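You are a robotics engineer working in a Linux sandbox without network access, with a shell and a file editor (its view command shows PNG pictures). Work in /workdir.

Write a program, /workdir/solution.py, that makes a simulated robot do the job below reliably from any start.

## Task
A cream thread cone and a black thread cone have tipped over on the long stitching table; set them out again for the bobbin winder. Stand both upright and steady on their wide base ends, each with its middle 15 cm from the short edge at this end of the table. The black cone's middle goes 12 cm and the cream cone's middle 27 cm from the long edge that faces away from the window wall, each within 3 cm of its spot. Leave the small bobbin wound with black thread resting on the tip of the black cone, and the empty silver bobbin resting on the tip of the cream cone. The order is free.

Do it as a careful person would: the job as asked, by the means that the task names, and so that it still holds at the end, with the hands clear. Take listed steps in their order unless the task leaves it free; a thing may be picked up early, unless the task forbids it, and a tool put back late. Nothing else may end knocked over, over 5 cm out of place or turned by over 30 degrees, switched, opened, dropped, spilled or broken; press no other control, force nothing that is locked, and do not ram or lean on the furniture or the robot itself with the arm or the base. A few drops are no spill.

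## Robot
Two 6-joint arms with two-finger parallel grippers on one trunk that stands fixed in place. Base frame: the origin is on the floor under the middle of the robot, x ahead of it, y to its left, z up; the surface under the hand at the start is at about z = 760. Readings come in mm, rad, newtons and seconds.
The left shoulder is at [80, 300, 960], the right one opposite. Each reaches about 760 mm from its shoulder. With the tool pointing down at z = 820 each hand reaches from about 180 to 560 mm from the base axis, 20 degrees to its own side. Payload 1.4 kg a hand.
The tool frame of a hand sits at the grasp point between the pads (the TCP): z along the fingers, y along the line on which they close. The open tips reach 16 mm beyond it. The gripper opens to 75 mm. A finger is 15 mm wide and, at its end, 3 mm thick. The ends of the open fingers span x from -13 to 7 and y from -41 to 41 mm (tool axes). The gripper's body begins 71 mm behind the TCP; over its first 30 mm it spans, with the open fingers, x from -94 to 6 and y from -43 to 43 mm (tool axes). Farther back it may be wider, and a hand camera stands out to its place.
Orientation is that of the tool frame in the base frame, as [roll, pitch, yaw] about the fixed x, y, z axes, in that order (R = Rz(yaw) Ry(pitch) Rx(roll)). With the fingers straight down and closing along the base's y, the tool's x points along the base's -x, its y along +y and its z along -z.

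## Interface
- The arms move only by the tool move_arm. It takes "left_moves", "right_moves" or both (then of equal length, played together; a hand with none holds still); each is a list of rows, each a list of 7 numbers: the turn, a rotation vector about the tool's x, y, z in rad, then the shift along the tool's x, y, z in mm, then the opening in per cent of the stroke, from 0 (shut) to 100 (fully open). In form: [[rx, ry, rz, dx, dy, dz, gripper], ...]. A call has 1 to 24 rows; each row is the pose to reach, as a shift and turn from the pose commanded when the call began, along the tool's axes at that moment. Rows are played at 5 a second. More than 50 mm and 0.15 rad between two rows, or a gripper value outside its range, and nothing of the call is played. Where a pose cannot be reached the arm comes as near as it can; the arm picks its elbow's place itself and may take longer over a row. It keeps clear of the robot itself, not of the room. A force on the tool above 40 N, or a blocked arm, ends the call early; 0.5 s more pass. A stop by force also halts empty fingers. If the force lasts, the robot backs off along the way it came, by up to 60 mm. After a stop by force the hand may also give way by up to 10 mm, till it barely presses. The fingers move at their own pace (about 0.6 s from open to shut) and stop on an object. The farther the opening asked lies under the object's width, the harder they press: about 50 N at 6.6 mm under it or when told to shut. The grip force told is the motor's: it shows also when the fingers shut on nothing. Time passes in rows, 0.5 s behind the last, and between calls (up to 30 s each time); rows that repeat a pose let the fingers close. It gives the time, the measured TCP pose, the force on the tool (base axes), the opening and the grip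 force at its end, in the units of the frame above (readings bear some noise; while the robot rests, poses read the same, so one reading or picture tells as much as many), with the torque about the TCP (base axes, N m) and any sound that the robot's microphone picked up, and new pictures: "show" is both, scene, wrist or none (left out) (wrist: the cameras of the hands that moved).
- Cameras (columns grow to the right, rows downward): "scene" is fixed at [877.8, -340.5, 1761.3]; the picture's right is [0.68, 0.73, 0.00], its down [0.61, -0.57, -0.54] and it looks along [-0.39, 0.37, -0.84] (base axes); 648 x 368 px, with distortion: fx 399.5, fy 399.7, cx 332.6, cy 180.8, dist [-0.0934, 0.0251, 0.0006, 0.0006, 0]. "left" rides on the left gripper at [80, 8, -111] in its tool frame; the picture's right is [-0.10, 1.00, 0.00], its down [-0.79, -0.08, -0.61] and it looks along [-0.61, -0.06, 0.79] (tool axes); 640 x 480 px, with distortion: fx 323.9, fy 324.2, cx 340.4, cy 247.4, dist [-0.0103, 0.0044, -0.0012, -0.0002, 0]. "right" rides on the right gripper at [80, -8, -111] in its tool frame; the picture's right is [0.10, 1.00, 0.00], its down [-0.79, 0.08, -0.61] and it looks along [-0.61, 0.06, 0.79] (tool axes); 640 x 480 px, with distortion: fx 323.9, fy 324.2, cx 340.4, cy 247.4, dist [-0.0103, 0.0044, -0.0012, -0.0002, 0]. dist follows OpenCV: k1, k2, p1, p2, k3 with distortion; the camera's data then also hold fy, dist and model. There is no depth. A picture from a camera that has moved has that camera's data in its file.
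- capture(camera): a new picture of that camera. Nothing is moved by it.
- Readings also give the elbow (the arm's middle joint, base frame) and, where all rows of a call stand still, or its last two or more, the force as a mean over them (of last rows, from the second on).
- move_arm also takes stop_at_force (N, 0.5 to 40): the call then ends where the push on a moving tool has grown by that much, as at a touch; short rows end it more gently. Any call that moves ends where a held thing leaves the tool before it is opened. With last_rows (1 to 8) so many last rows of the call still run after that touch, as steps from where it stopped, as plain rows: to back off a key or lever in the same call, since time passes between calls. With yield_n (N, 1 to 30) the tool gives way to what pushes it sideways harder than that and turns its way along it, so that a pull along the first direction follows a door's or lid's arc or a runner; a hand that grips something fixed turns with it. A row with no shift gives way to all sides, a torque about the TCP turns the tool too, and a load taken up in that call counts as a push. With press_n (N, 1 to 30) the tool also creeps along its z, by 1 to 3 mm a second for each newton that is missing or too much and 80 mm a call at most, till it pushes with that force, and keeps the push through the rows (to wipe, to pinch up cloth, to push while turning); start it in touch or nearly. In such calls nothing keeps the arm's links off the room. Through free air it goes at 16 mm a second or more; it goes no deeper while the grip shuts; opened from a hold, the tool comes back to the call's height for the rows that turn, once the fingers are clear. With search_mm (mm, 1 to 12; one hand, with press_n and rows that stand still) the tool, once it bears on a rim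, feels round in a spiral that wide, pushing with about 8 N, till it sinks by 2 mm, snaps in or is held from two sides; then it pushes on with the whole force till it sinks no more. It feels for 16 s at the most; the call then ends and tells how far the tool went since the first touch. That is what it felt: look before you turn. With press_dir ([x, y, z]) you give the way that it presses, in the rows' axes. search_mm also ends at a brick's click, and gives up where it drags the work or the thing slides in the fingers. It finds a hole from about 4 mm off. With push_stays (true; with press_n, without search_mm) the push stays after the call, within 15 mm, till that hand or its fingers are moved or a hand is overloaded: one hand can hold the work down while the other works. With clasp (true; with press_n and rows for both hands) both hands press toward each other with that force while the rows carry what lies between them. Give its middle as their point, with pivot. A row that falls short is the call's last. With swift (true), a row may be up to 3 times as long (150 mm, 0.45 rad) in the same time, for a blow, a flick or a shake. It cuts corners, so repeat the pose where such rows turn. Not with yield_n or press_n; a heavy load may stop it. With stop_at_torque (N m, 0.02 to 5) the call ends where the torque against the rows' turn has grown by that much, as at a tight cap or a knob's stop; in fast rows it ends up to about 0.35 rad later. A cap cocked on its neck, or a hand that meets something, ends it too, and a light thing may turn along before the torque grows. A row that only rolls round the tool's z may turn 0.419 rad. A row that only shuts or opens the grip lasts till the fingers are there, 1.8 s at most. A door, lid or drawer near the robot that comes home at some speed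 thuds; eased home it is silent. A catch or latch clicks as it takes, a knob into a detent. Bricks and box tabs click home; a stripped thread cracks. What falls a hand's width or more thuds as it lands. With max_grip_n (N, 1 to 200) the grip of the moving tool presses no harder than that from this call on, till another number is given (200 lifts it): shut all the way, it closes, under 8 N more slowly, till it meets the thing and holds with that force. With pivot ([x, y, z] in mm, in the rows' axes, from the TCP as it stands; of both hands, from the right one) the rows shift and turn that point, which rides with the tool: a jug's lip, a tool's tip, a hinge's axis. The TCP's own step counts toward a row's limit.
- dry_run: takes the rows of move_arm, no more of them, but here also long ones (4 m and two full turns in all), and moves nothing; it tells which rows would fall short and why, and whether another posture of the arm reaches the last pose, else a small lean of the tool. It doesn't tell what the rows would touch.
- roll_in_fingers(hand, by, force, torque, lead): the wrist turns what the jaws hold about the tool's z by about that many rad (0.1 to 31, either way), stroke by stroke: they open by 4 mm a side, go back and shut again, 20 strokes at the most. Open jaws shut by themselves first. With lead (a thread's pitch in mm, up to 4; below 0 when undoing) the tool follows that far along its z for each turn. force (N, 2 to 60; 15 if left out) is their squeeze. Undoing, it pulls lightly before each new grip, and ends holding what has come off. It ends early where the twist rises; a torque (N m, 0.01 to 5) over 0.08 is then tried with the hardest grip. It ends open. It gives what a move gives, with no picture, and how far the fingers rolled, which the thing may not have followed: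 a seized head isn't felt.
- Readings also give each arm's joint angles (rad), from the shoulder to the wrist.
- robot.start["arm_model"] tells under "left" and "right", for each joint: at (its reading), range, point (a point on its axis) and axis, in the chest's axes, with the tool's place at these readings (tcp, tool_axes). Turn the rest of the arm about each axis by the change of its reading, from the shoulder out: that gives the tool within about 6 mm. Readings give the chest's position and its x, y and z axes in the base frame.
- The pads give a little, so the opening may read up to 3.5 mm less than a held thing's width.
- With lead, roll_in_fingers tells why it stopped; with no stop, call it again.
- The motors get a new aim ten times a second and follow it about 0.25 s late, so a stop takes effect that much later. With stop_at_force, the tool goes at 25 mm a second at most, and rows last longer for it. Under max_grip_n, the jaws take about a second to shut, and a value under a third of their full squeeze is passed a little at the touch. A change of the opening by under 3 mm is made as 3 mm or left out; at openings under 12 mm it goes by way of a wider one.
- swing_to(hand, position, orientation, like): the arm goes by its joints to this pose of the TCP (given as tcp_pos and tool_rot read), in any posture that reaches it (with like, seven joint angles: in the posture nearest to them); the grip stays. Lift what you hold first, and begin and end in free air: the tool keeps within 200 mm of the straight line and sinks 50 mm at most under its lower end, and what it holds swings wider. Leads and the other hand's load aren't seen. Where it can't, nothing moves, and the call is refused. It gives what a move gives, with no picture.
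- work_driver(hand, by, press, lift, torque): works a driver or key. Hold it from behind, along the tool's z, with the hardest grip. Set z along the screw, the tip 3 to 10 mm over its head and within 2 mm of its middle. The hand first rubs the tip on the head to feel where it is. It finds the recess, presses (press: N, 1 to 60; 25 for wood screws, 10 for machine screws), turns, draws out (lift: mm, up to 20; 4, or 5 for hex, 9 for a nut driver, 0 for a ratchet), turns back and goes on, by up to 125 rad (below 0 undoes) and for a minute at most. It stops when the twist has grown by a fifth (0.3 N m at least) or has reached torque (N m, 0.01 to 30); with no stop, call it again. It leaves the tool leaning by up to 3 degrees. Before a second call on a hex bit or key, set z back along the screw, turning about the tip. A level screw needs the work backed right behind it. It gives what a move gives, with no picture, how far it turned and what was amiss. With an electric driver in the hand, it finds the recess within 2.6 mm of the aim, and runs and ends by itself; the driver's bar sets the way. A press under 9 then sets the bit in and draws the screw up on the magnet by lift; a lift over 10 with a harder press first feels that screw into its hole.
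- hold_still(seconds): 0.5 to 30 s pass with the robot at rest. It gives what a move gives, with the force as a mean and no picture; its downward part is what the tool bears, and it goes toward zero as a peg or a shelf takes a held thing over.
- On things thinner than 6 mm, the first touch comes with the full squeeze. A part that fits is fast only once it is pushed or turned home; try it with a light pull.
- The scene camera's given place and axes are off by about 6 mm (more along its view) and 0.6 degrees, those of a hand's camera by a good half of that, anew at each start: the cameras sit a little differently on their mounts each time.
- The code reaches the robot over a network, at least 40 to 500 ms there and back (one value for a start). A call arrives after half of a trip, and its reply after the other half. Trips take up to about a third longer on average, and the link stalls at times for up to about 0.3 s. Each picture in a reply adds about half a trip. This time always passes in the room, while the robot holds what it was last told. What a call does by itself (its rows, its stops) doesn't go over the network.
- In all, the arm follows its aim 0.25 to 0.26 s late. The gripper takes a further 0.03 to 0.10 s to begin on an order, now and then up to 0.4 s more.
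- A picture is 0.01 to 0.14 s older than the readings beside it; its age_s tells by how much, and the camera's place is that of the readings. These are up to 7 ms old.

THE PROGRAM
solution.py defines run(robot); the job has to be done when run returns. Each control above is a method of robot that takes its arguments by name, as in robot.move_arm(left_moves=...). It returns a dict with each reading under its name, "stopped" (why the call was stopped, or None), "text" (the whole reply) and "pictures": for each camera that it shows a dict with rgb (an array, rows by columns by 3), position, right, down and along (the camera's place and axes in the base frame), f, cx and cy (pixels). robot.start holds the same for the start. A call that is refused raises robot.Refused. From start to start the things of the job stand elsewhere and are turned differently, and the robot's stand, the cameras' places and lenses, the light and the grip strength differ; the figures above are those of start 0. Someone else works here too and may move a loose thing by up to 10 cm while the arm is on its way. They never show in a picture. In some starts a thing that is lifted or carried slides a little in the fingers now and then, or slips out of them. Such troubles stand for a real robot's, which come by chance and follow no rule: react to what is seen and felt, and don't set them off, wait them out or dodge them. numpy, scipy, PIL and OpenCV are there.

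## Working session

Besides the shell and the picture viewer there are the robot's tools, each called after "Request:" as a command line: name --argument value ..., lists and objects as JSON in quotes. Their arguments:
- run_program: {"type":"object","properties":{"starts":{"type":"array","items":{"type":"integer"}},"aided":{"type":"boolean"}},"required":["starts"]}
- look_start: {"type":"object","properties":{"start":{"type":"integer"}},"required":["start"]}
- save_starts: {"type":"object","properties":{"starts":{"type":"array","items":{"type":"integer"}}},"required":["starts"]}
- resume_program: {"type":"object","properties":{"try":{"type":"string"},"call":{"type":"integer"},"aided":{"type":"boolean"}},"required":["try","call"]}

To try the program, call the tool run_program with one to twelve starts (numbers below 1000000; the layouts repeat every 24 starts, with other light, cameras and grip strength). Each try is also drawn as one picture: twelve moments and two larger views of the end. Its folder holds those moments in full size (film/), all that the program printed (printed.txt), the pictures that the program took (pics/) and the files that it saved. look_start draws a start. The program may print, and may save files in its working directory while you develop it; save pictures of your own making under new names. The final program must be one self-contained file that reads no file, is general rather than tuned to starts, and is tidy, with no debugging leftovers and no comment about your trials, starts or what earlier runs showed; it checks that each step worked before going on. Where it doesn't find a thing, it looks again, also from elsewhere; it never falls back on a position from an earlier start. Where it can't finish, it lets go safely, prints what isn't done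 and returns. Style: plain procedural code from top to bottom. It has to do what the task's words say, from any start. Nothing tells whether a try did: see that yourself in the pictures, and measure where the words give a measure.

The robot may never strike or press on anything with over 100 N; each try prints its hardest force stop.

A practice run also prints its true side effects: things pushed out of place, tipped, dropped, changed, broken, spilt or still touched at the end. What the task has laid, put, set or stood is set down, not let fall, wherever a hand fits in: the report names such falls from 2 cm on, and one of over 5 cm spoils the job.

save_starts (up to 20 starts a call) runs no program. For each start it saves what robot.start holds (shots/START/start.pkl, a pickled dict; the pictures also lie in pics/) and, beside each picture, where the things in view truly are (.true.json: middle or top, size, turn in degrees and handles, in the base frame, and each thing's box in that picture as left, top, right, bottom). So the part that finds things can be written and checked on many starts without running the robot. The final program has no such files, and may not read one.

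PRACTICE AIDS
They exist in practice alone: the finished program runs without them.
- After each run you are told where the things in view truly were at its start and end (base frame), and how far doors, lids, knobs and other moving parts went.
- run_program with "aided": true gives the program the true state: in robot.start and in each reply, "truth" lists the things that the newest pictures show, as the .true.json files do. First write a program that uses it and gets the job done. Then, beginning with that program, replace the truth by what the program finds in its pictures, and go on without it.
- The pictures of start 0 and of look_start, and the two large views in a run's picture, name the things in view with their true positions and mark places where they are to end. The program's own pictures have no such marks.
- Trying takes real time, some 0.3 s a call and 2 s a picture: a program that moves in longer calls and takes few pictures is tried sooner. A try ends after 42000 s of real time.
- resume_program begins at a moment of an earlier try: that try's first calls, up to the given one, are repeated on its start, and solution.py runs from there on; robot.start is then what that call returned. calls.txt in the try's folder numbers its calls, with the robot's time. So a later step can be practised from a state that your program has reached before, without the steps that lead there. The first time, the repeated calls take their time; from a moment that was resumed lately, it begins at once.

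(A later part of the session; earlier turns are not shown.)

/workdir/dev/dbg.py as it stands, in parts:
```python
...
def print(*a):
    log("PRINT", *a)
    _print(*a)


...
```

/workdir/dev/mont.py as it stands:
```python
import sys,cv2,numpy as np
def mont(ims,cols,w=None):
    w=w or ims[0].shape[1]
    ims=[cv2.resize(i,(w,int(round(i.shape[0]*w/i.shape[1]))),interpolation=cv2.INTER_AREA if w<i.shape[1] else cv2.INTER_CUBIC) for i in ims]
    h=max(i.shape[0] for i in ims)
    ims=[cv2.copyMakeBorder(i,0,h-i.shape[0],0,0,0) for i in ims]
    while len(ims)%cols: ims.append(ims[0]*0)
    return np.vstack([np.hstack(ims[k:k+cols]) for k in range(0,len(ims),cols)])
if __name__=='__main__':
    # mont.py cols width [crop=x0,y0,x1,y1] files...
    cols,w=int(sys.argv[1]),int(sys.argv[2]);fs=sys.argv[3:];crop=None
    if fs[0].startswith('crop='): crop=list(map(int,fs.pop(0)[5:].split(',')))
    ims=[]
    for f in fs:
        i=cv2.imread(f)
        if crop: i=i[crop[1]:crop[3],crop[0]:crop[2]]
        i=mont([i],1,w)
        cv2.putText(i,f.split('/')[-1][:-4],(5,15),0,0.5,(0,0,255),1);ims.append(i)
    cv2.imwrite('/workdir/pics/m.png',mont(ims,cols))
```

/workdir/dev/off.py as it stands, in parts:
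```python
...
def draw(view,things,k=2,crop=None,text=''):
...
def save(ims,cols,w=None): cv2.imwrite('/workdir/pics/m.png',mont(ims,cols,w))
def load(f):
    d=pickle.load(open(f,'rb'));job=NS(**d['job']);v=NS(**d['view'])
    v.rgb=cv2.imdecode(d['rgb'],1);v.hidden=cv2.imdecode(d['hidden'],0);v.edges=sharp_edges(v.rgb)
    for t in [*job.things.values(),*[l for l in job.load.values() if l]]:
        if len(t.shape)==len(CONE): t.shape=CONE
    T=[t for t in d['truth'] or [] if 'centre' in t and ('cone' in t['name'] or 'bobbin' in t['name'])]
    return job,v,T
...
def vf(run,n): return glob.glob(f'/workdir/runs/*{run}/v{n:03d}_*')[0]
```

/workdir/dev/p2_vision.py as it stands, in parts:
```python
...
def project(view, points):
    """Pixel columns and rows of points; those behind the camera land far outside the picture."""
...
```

View /workdir/pics/m.png

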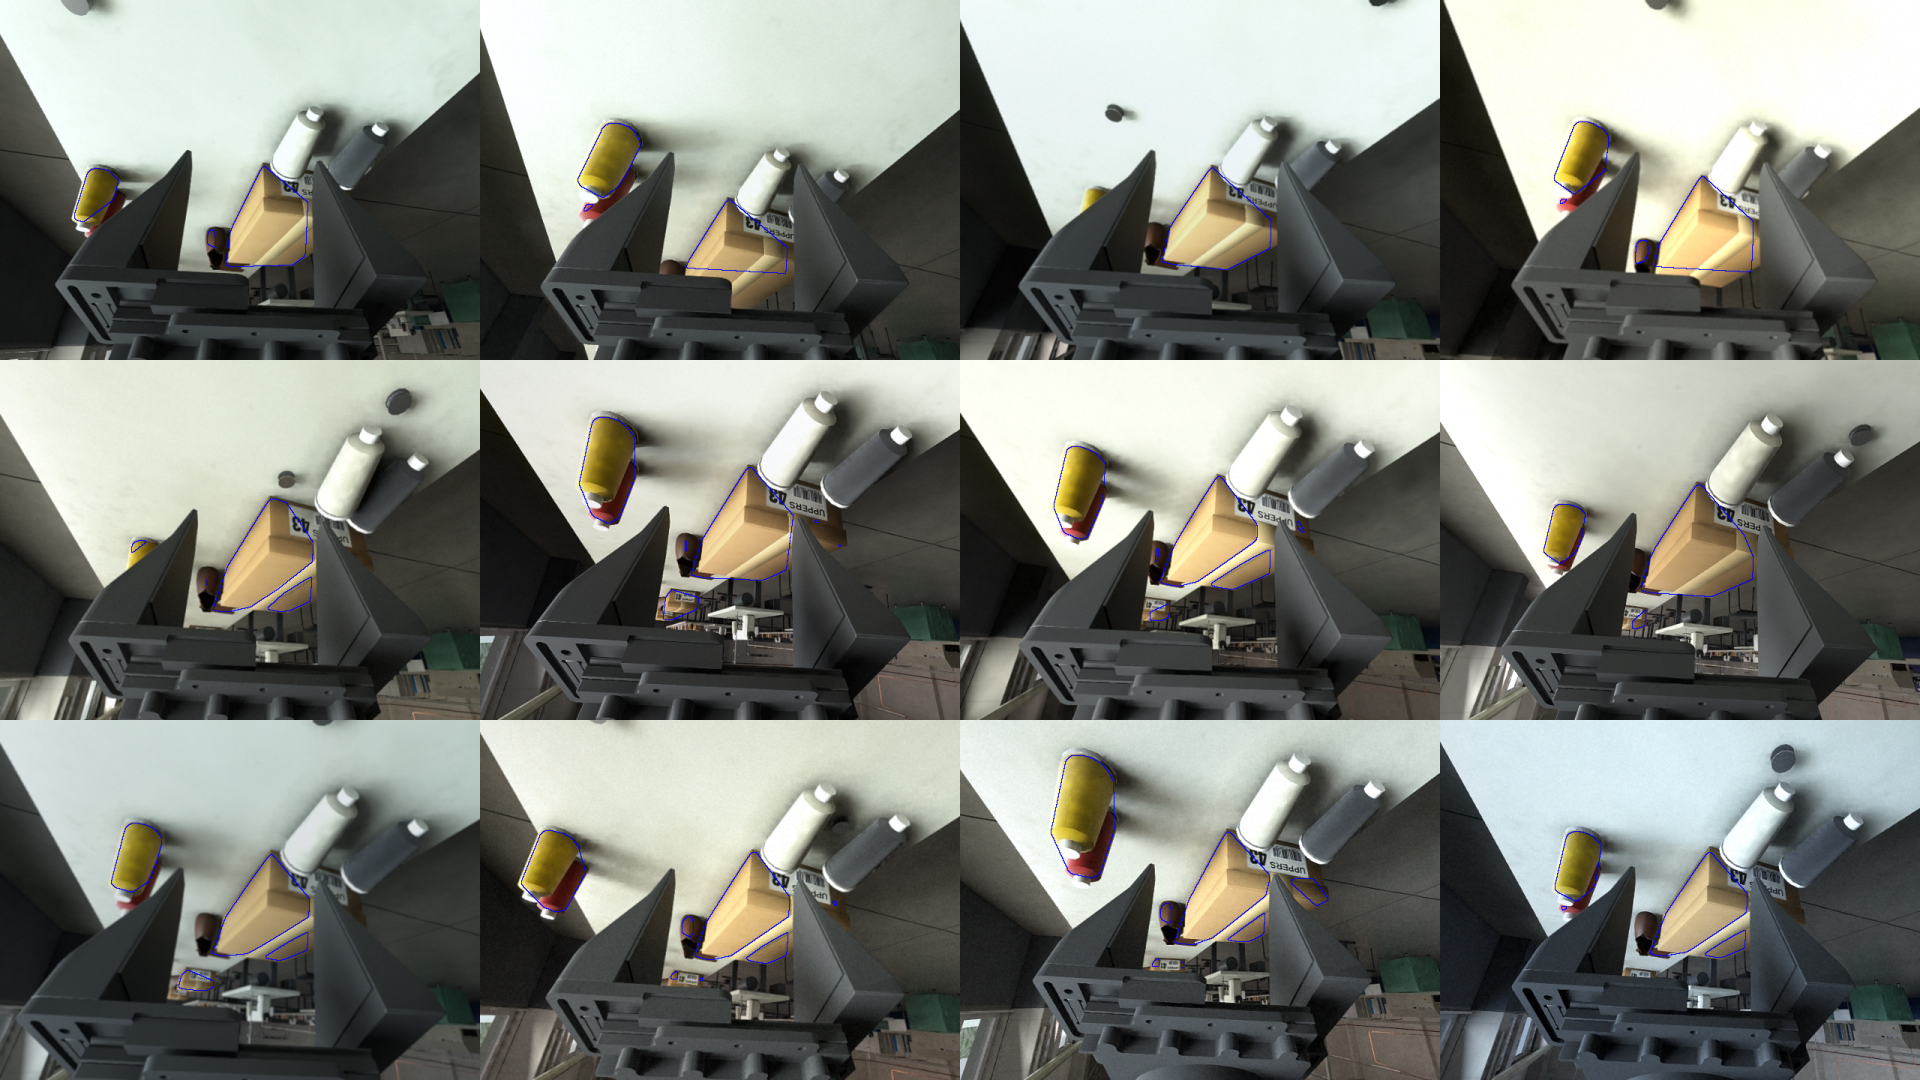

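```bash
cd /workdir/dev; export OMP_NUM_THREADS=1 OPENBLAS_NUM_THREADS=1
cat > t28.py <<'E'
from off import *
np.set_printoptions(precision=2)
O=[o for o in pickle.load(open('/tmp/t26.pkl','rb')) if o['kind']=='c' and o['true']]
def feats(o):
    side,sh,neck,top=[c.mean() for c in o['cols']];a=o['all'] if len(o['all']) else np.array([np.nan])
    return dict(sn=side/neck,sht=sh/top,sw=side/o['white'],p80w=np.percentile(a,80)/o['white'],p80n=np.percentile(a,80)/neck,shn=sh/neck,blue=(o['cols'][0][2]-o['cols'][0][0])/side-(o['cols'][2][2]-o['cols'][2][0])/neck, blue2=(o['cols'][1][2]-o['cols'][1][0])/sh-(o['cols'][3][2]-o['cols'][3][0])/top)
for k in feats(O[0]):
    print(k,*[f"{n}: {np.nanpercentile([feats(o)[k] for o in O if o['true']==n],[0,2,10,50,90,98,100])} nan {np.isnan([feats(o)[k] for o in O if o['true']==n]).sum()}" for n in ('black','cream')])
ims=[]
for o in O:
    if o['name']!=o['true']:
        print(o['tag'],o['true'],{k:round(float(x),2) for k,x in feats(o).items()})
        job,v,T=load(glob.glob(f"/workdir/runs/01[123]*start{o['tag']}*")[0]);p=project(v,o['t'].centre)
        ims.append(draw(v,[o['t']],1.5,(*p,240,200),o['tag']))
save(ims,5,360)
E
python3 t28.py
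```

```text
sn black: [0.18 0.23 0.27 0.37 0.53 1.35 1.4 ] nan 1 cream: [0.61 0.63 0.73 0.99 1.08 1.64 2.23] nan 2
sht black: [0.21 0.23 0.27 0.33 0.42 0.44 0.45] nan 13 cream: [0.54 0.57 0.78 0.91 1.   1.06 1.71] nan 13
sw black: [0.07 0.14 0.26 0.37 0.48 0.55 0.55] nan 0 cream: [0.21 0.25 0.31 1.03 1.08 1.13 1.17] nan 0
p80w black: [0.28 0.29 0.34 0.42 0.68 0.85 0.86] nan 0 cream: [0.52 0.72 0.98 1.05 1.12 1.16 1.19] nan 0
p80n black: [0.28 0.29 0.32 0.45 0.89 1.44 1.5 ] nan 1 cream: [0.96 0.98 1.   1.01 1.86 2.55 2.8 ] nan 2
shn black: [0.13 0.14 0.16 0.22 0.39 1.17 1.2 ] nan 1 cream: [0.46 0.46 0.48 0.6  1.15 1.36 1.44] nan 2
blue black: [-0.1  -0.03  0.01  0.08  0.17  0.2   0.25] nan 1 cream: [-0.13 -0.11 -0.08 -0.01  0.02  0.11  0.13] nan 2
blue2 black: [0.   0.03 0.05 0.09 0.13 0.21 0.24] nan 13 cream: [-0.12 -0.12 -0.09 -0.06 -0.02 -0.01  0.12] nan 13
48/v007 cream {'sn': 0.69, 'sht': 0.6, 'sw': 0.24, 'p80w': 0.91, 'p80n': 2.64, 'shn': 0.92, 'blue': -0.09, 'blue2': -0.12}
49/v007 cream {'sn': 0.65, 'sht': 0.62, 'sw': 0.28, 'p80w': 0.82, 'p80n': 1.86, 'shn': 0.91, 'blue': -0.11, 'blue2': -0.08}
50/v007 cream {'sn': 0.61, 'sht': nan, 'sw': 0.21, 'p80w': 0.52, 'p80n': 1.51, 'shn': 1.05, 'blue': -0.05, 'blue2': nan}
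53/v007 cream {'sn': 0.67, 'sht': nan, 'sw': 0.27, 'p80w': 0.89, 'p80n': 2.16, 'shn': 0.84, 'blue': -0.09, 'blue2': nan}
56/v006 cream {'sn': 0.61, 'sht': 0.57, 'sw': 0.24, 'p80w': 0.97, 'p80n': 2.43, 'shn': 1.05, 'blue': -0.06, 'blue2': -0.09}
58/v007 cream {'sn': 0.67, 'sht': 0.56, 'sw': 0.25, 'p80w': 0.79, 'p80n': 2.09, 'shn': 0.97, 'blue': -0.1, 'blue2': -0.12}
59/v004 cream {'sn': nan, 'sht': nan, 'sw': 1.03, 'p80w': 1.04, 'p80n': nan, 'shn': nan, 'blue': nan, 'blue2': nan}
63/v002 cream {'sn': 1.71, 'sht': 0.62, 'sw': 0.94, 'p80w': 1.03, 'p80n': 1.87, 'shn': 1.24, 'blue': 0.04, 'blue2': -0.1}
64/v007 cream {'sn': 0.71, 'sht': 0.57, 'sw': 0.31, 'p80w': 0.81, 'p80n': 1.83, 'shn': 0.89, 'blue': -0.08, 'blue2': -0.11}
65/v005 black {'sn': nan, 'sht': nan, 'sw': 0.32, 'p80w': 0.37, 'p80n': nan, 'shn': nan, 'blue': nan, 'blue2': nan}
65/v007 cream {'sn': 0.69, 'sht': 0.63, 'sw': 0.26, 'p80w': 0.89, 'p80n': 2.36, 'shn': 1.2, 'blue': -0.11, 'blue2': -0.1}
67/v005 cream {'sn': nan, 'sht': nan, 'sw': 1.09, 'p80w': 1.11, 'p80n': nan, 'shn': nan, 'blue': nan, 'blue2': nan}
69/v007 cream {'sn': 0.78, 'sht': 0.64, 'sw': 0.27, 'p80w': 0.96, 'p80n': 2.8, 'shn': 1.38, 'blue': -0.11, 'blue2': -0.1}
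71/v007 cream {'sn': 0.62, 'sht': nan, 'sw': 0.64, 'p80w': 1.0, 'p80n': 0.97, 'shn': 0.55, 'blue': 0.02, 'blue2': nan}
75/v006 cream {'sn': 0.66, 'sht': 0.54, 'sw': 0.28, 'p80w': 0.61, 'p80n': 1.42, 'shn': 0.88, 'blue': -0.11, 'blue2': -0.12}
```

View /workdir/pics/m.png

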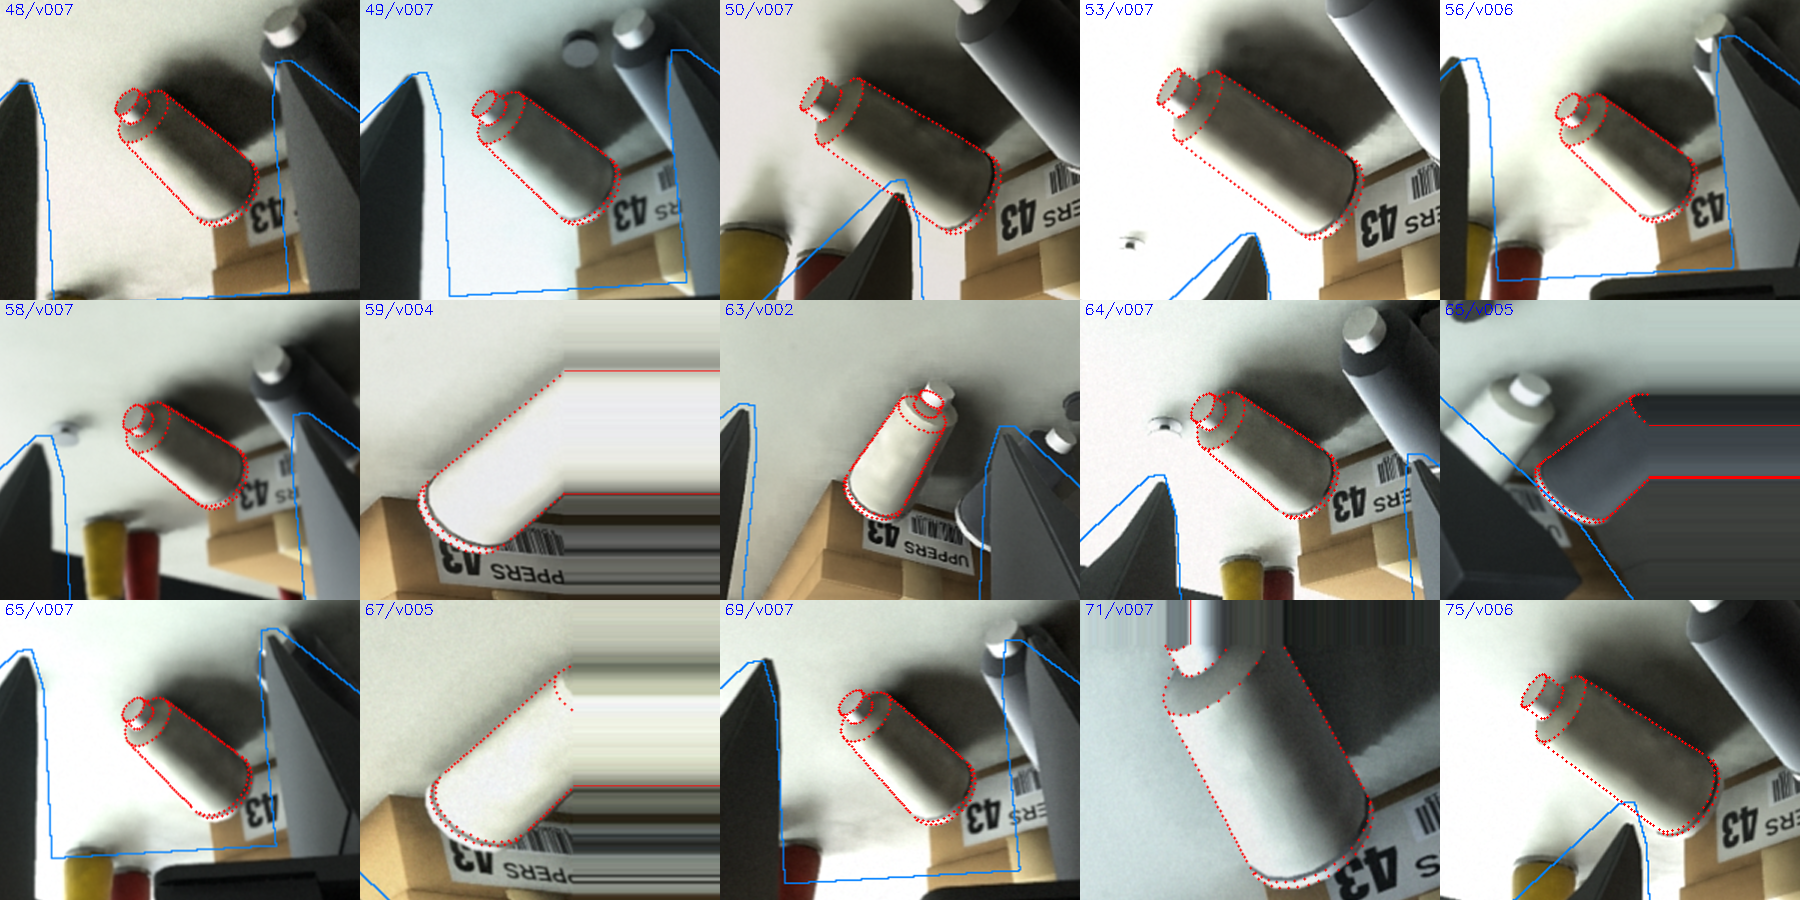

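```bash
cd /workdir/dev; export OMP_NUM_THREADS=1 OPENBLAS_NUM_THREADS=1
cat > t29.py <<'E'
from off import *
x0,x1,y,z0,z1=map(float,sys.argv[1:6])
ims=[]
for r in ['013_start64','012_start62','011_start49','011_start50']:
    job,v,T=load(vf(r,0));v.rgb=(255*(v.rgb/255.)**.5).astype(np.uint8);im=draw(v,[],2,None,r)
    for p in [(x,t,z) for x in (x0,x1) for z in (z0,z1) for t in np.linspace(-y,y,30) if x==x1 or z==z1]+[(t,s,z1) for s in (-y,y) for t in np.linspace(x0,x1,10)]:
        cv2.circle(im,tuple(np.round((project(v,np.array(p))+.5)*2-.5).astype(int).tolist()),1,(0,0,255) if p[2]==z1 else (0,255,0),-1)
    ims.append(im)
save(ims,2,960)
E
python3 t29.py -90 120 390 830 870
```

```text
(no output)
```

View /workdir/pics/m.png

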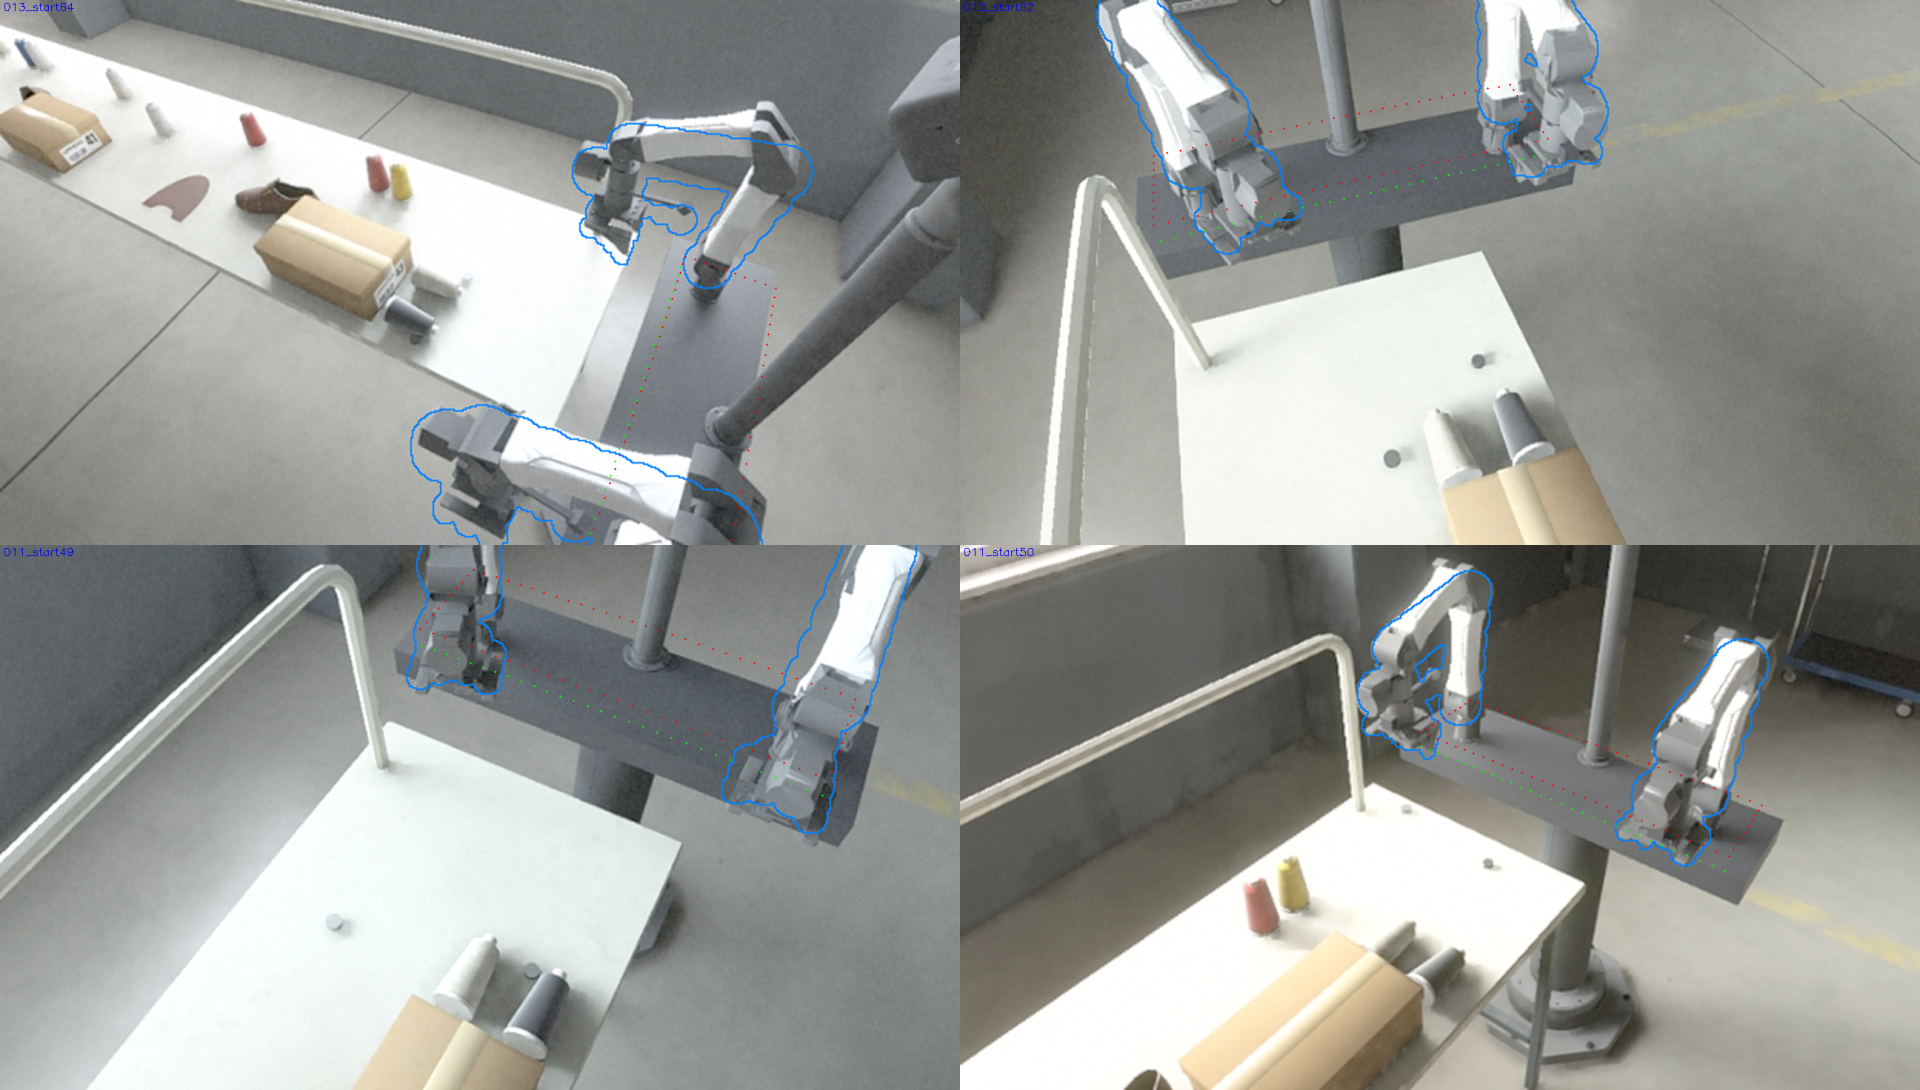

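```bash
cd /workdir/dev; export OMP_NUM_THREADS=1 OPENBLAS_NUM_THREADS=1; python3 t29.py -60 160 440 800 870
```

```text
(no output)
```

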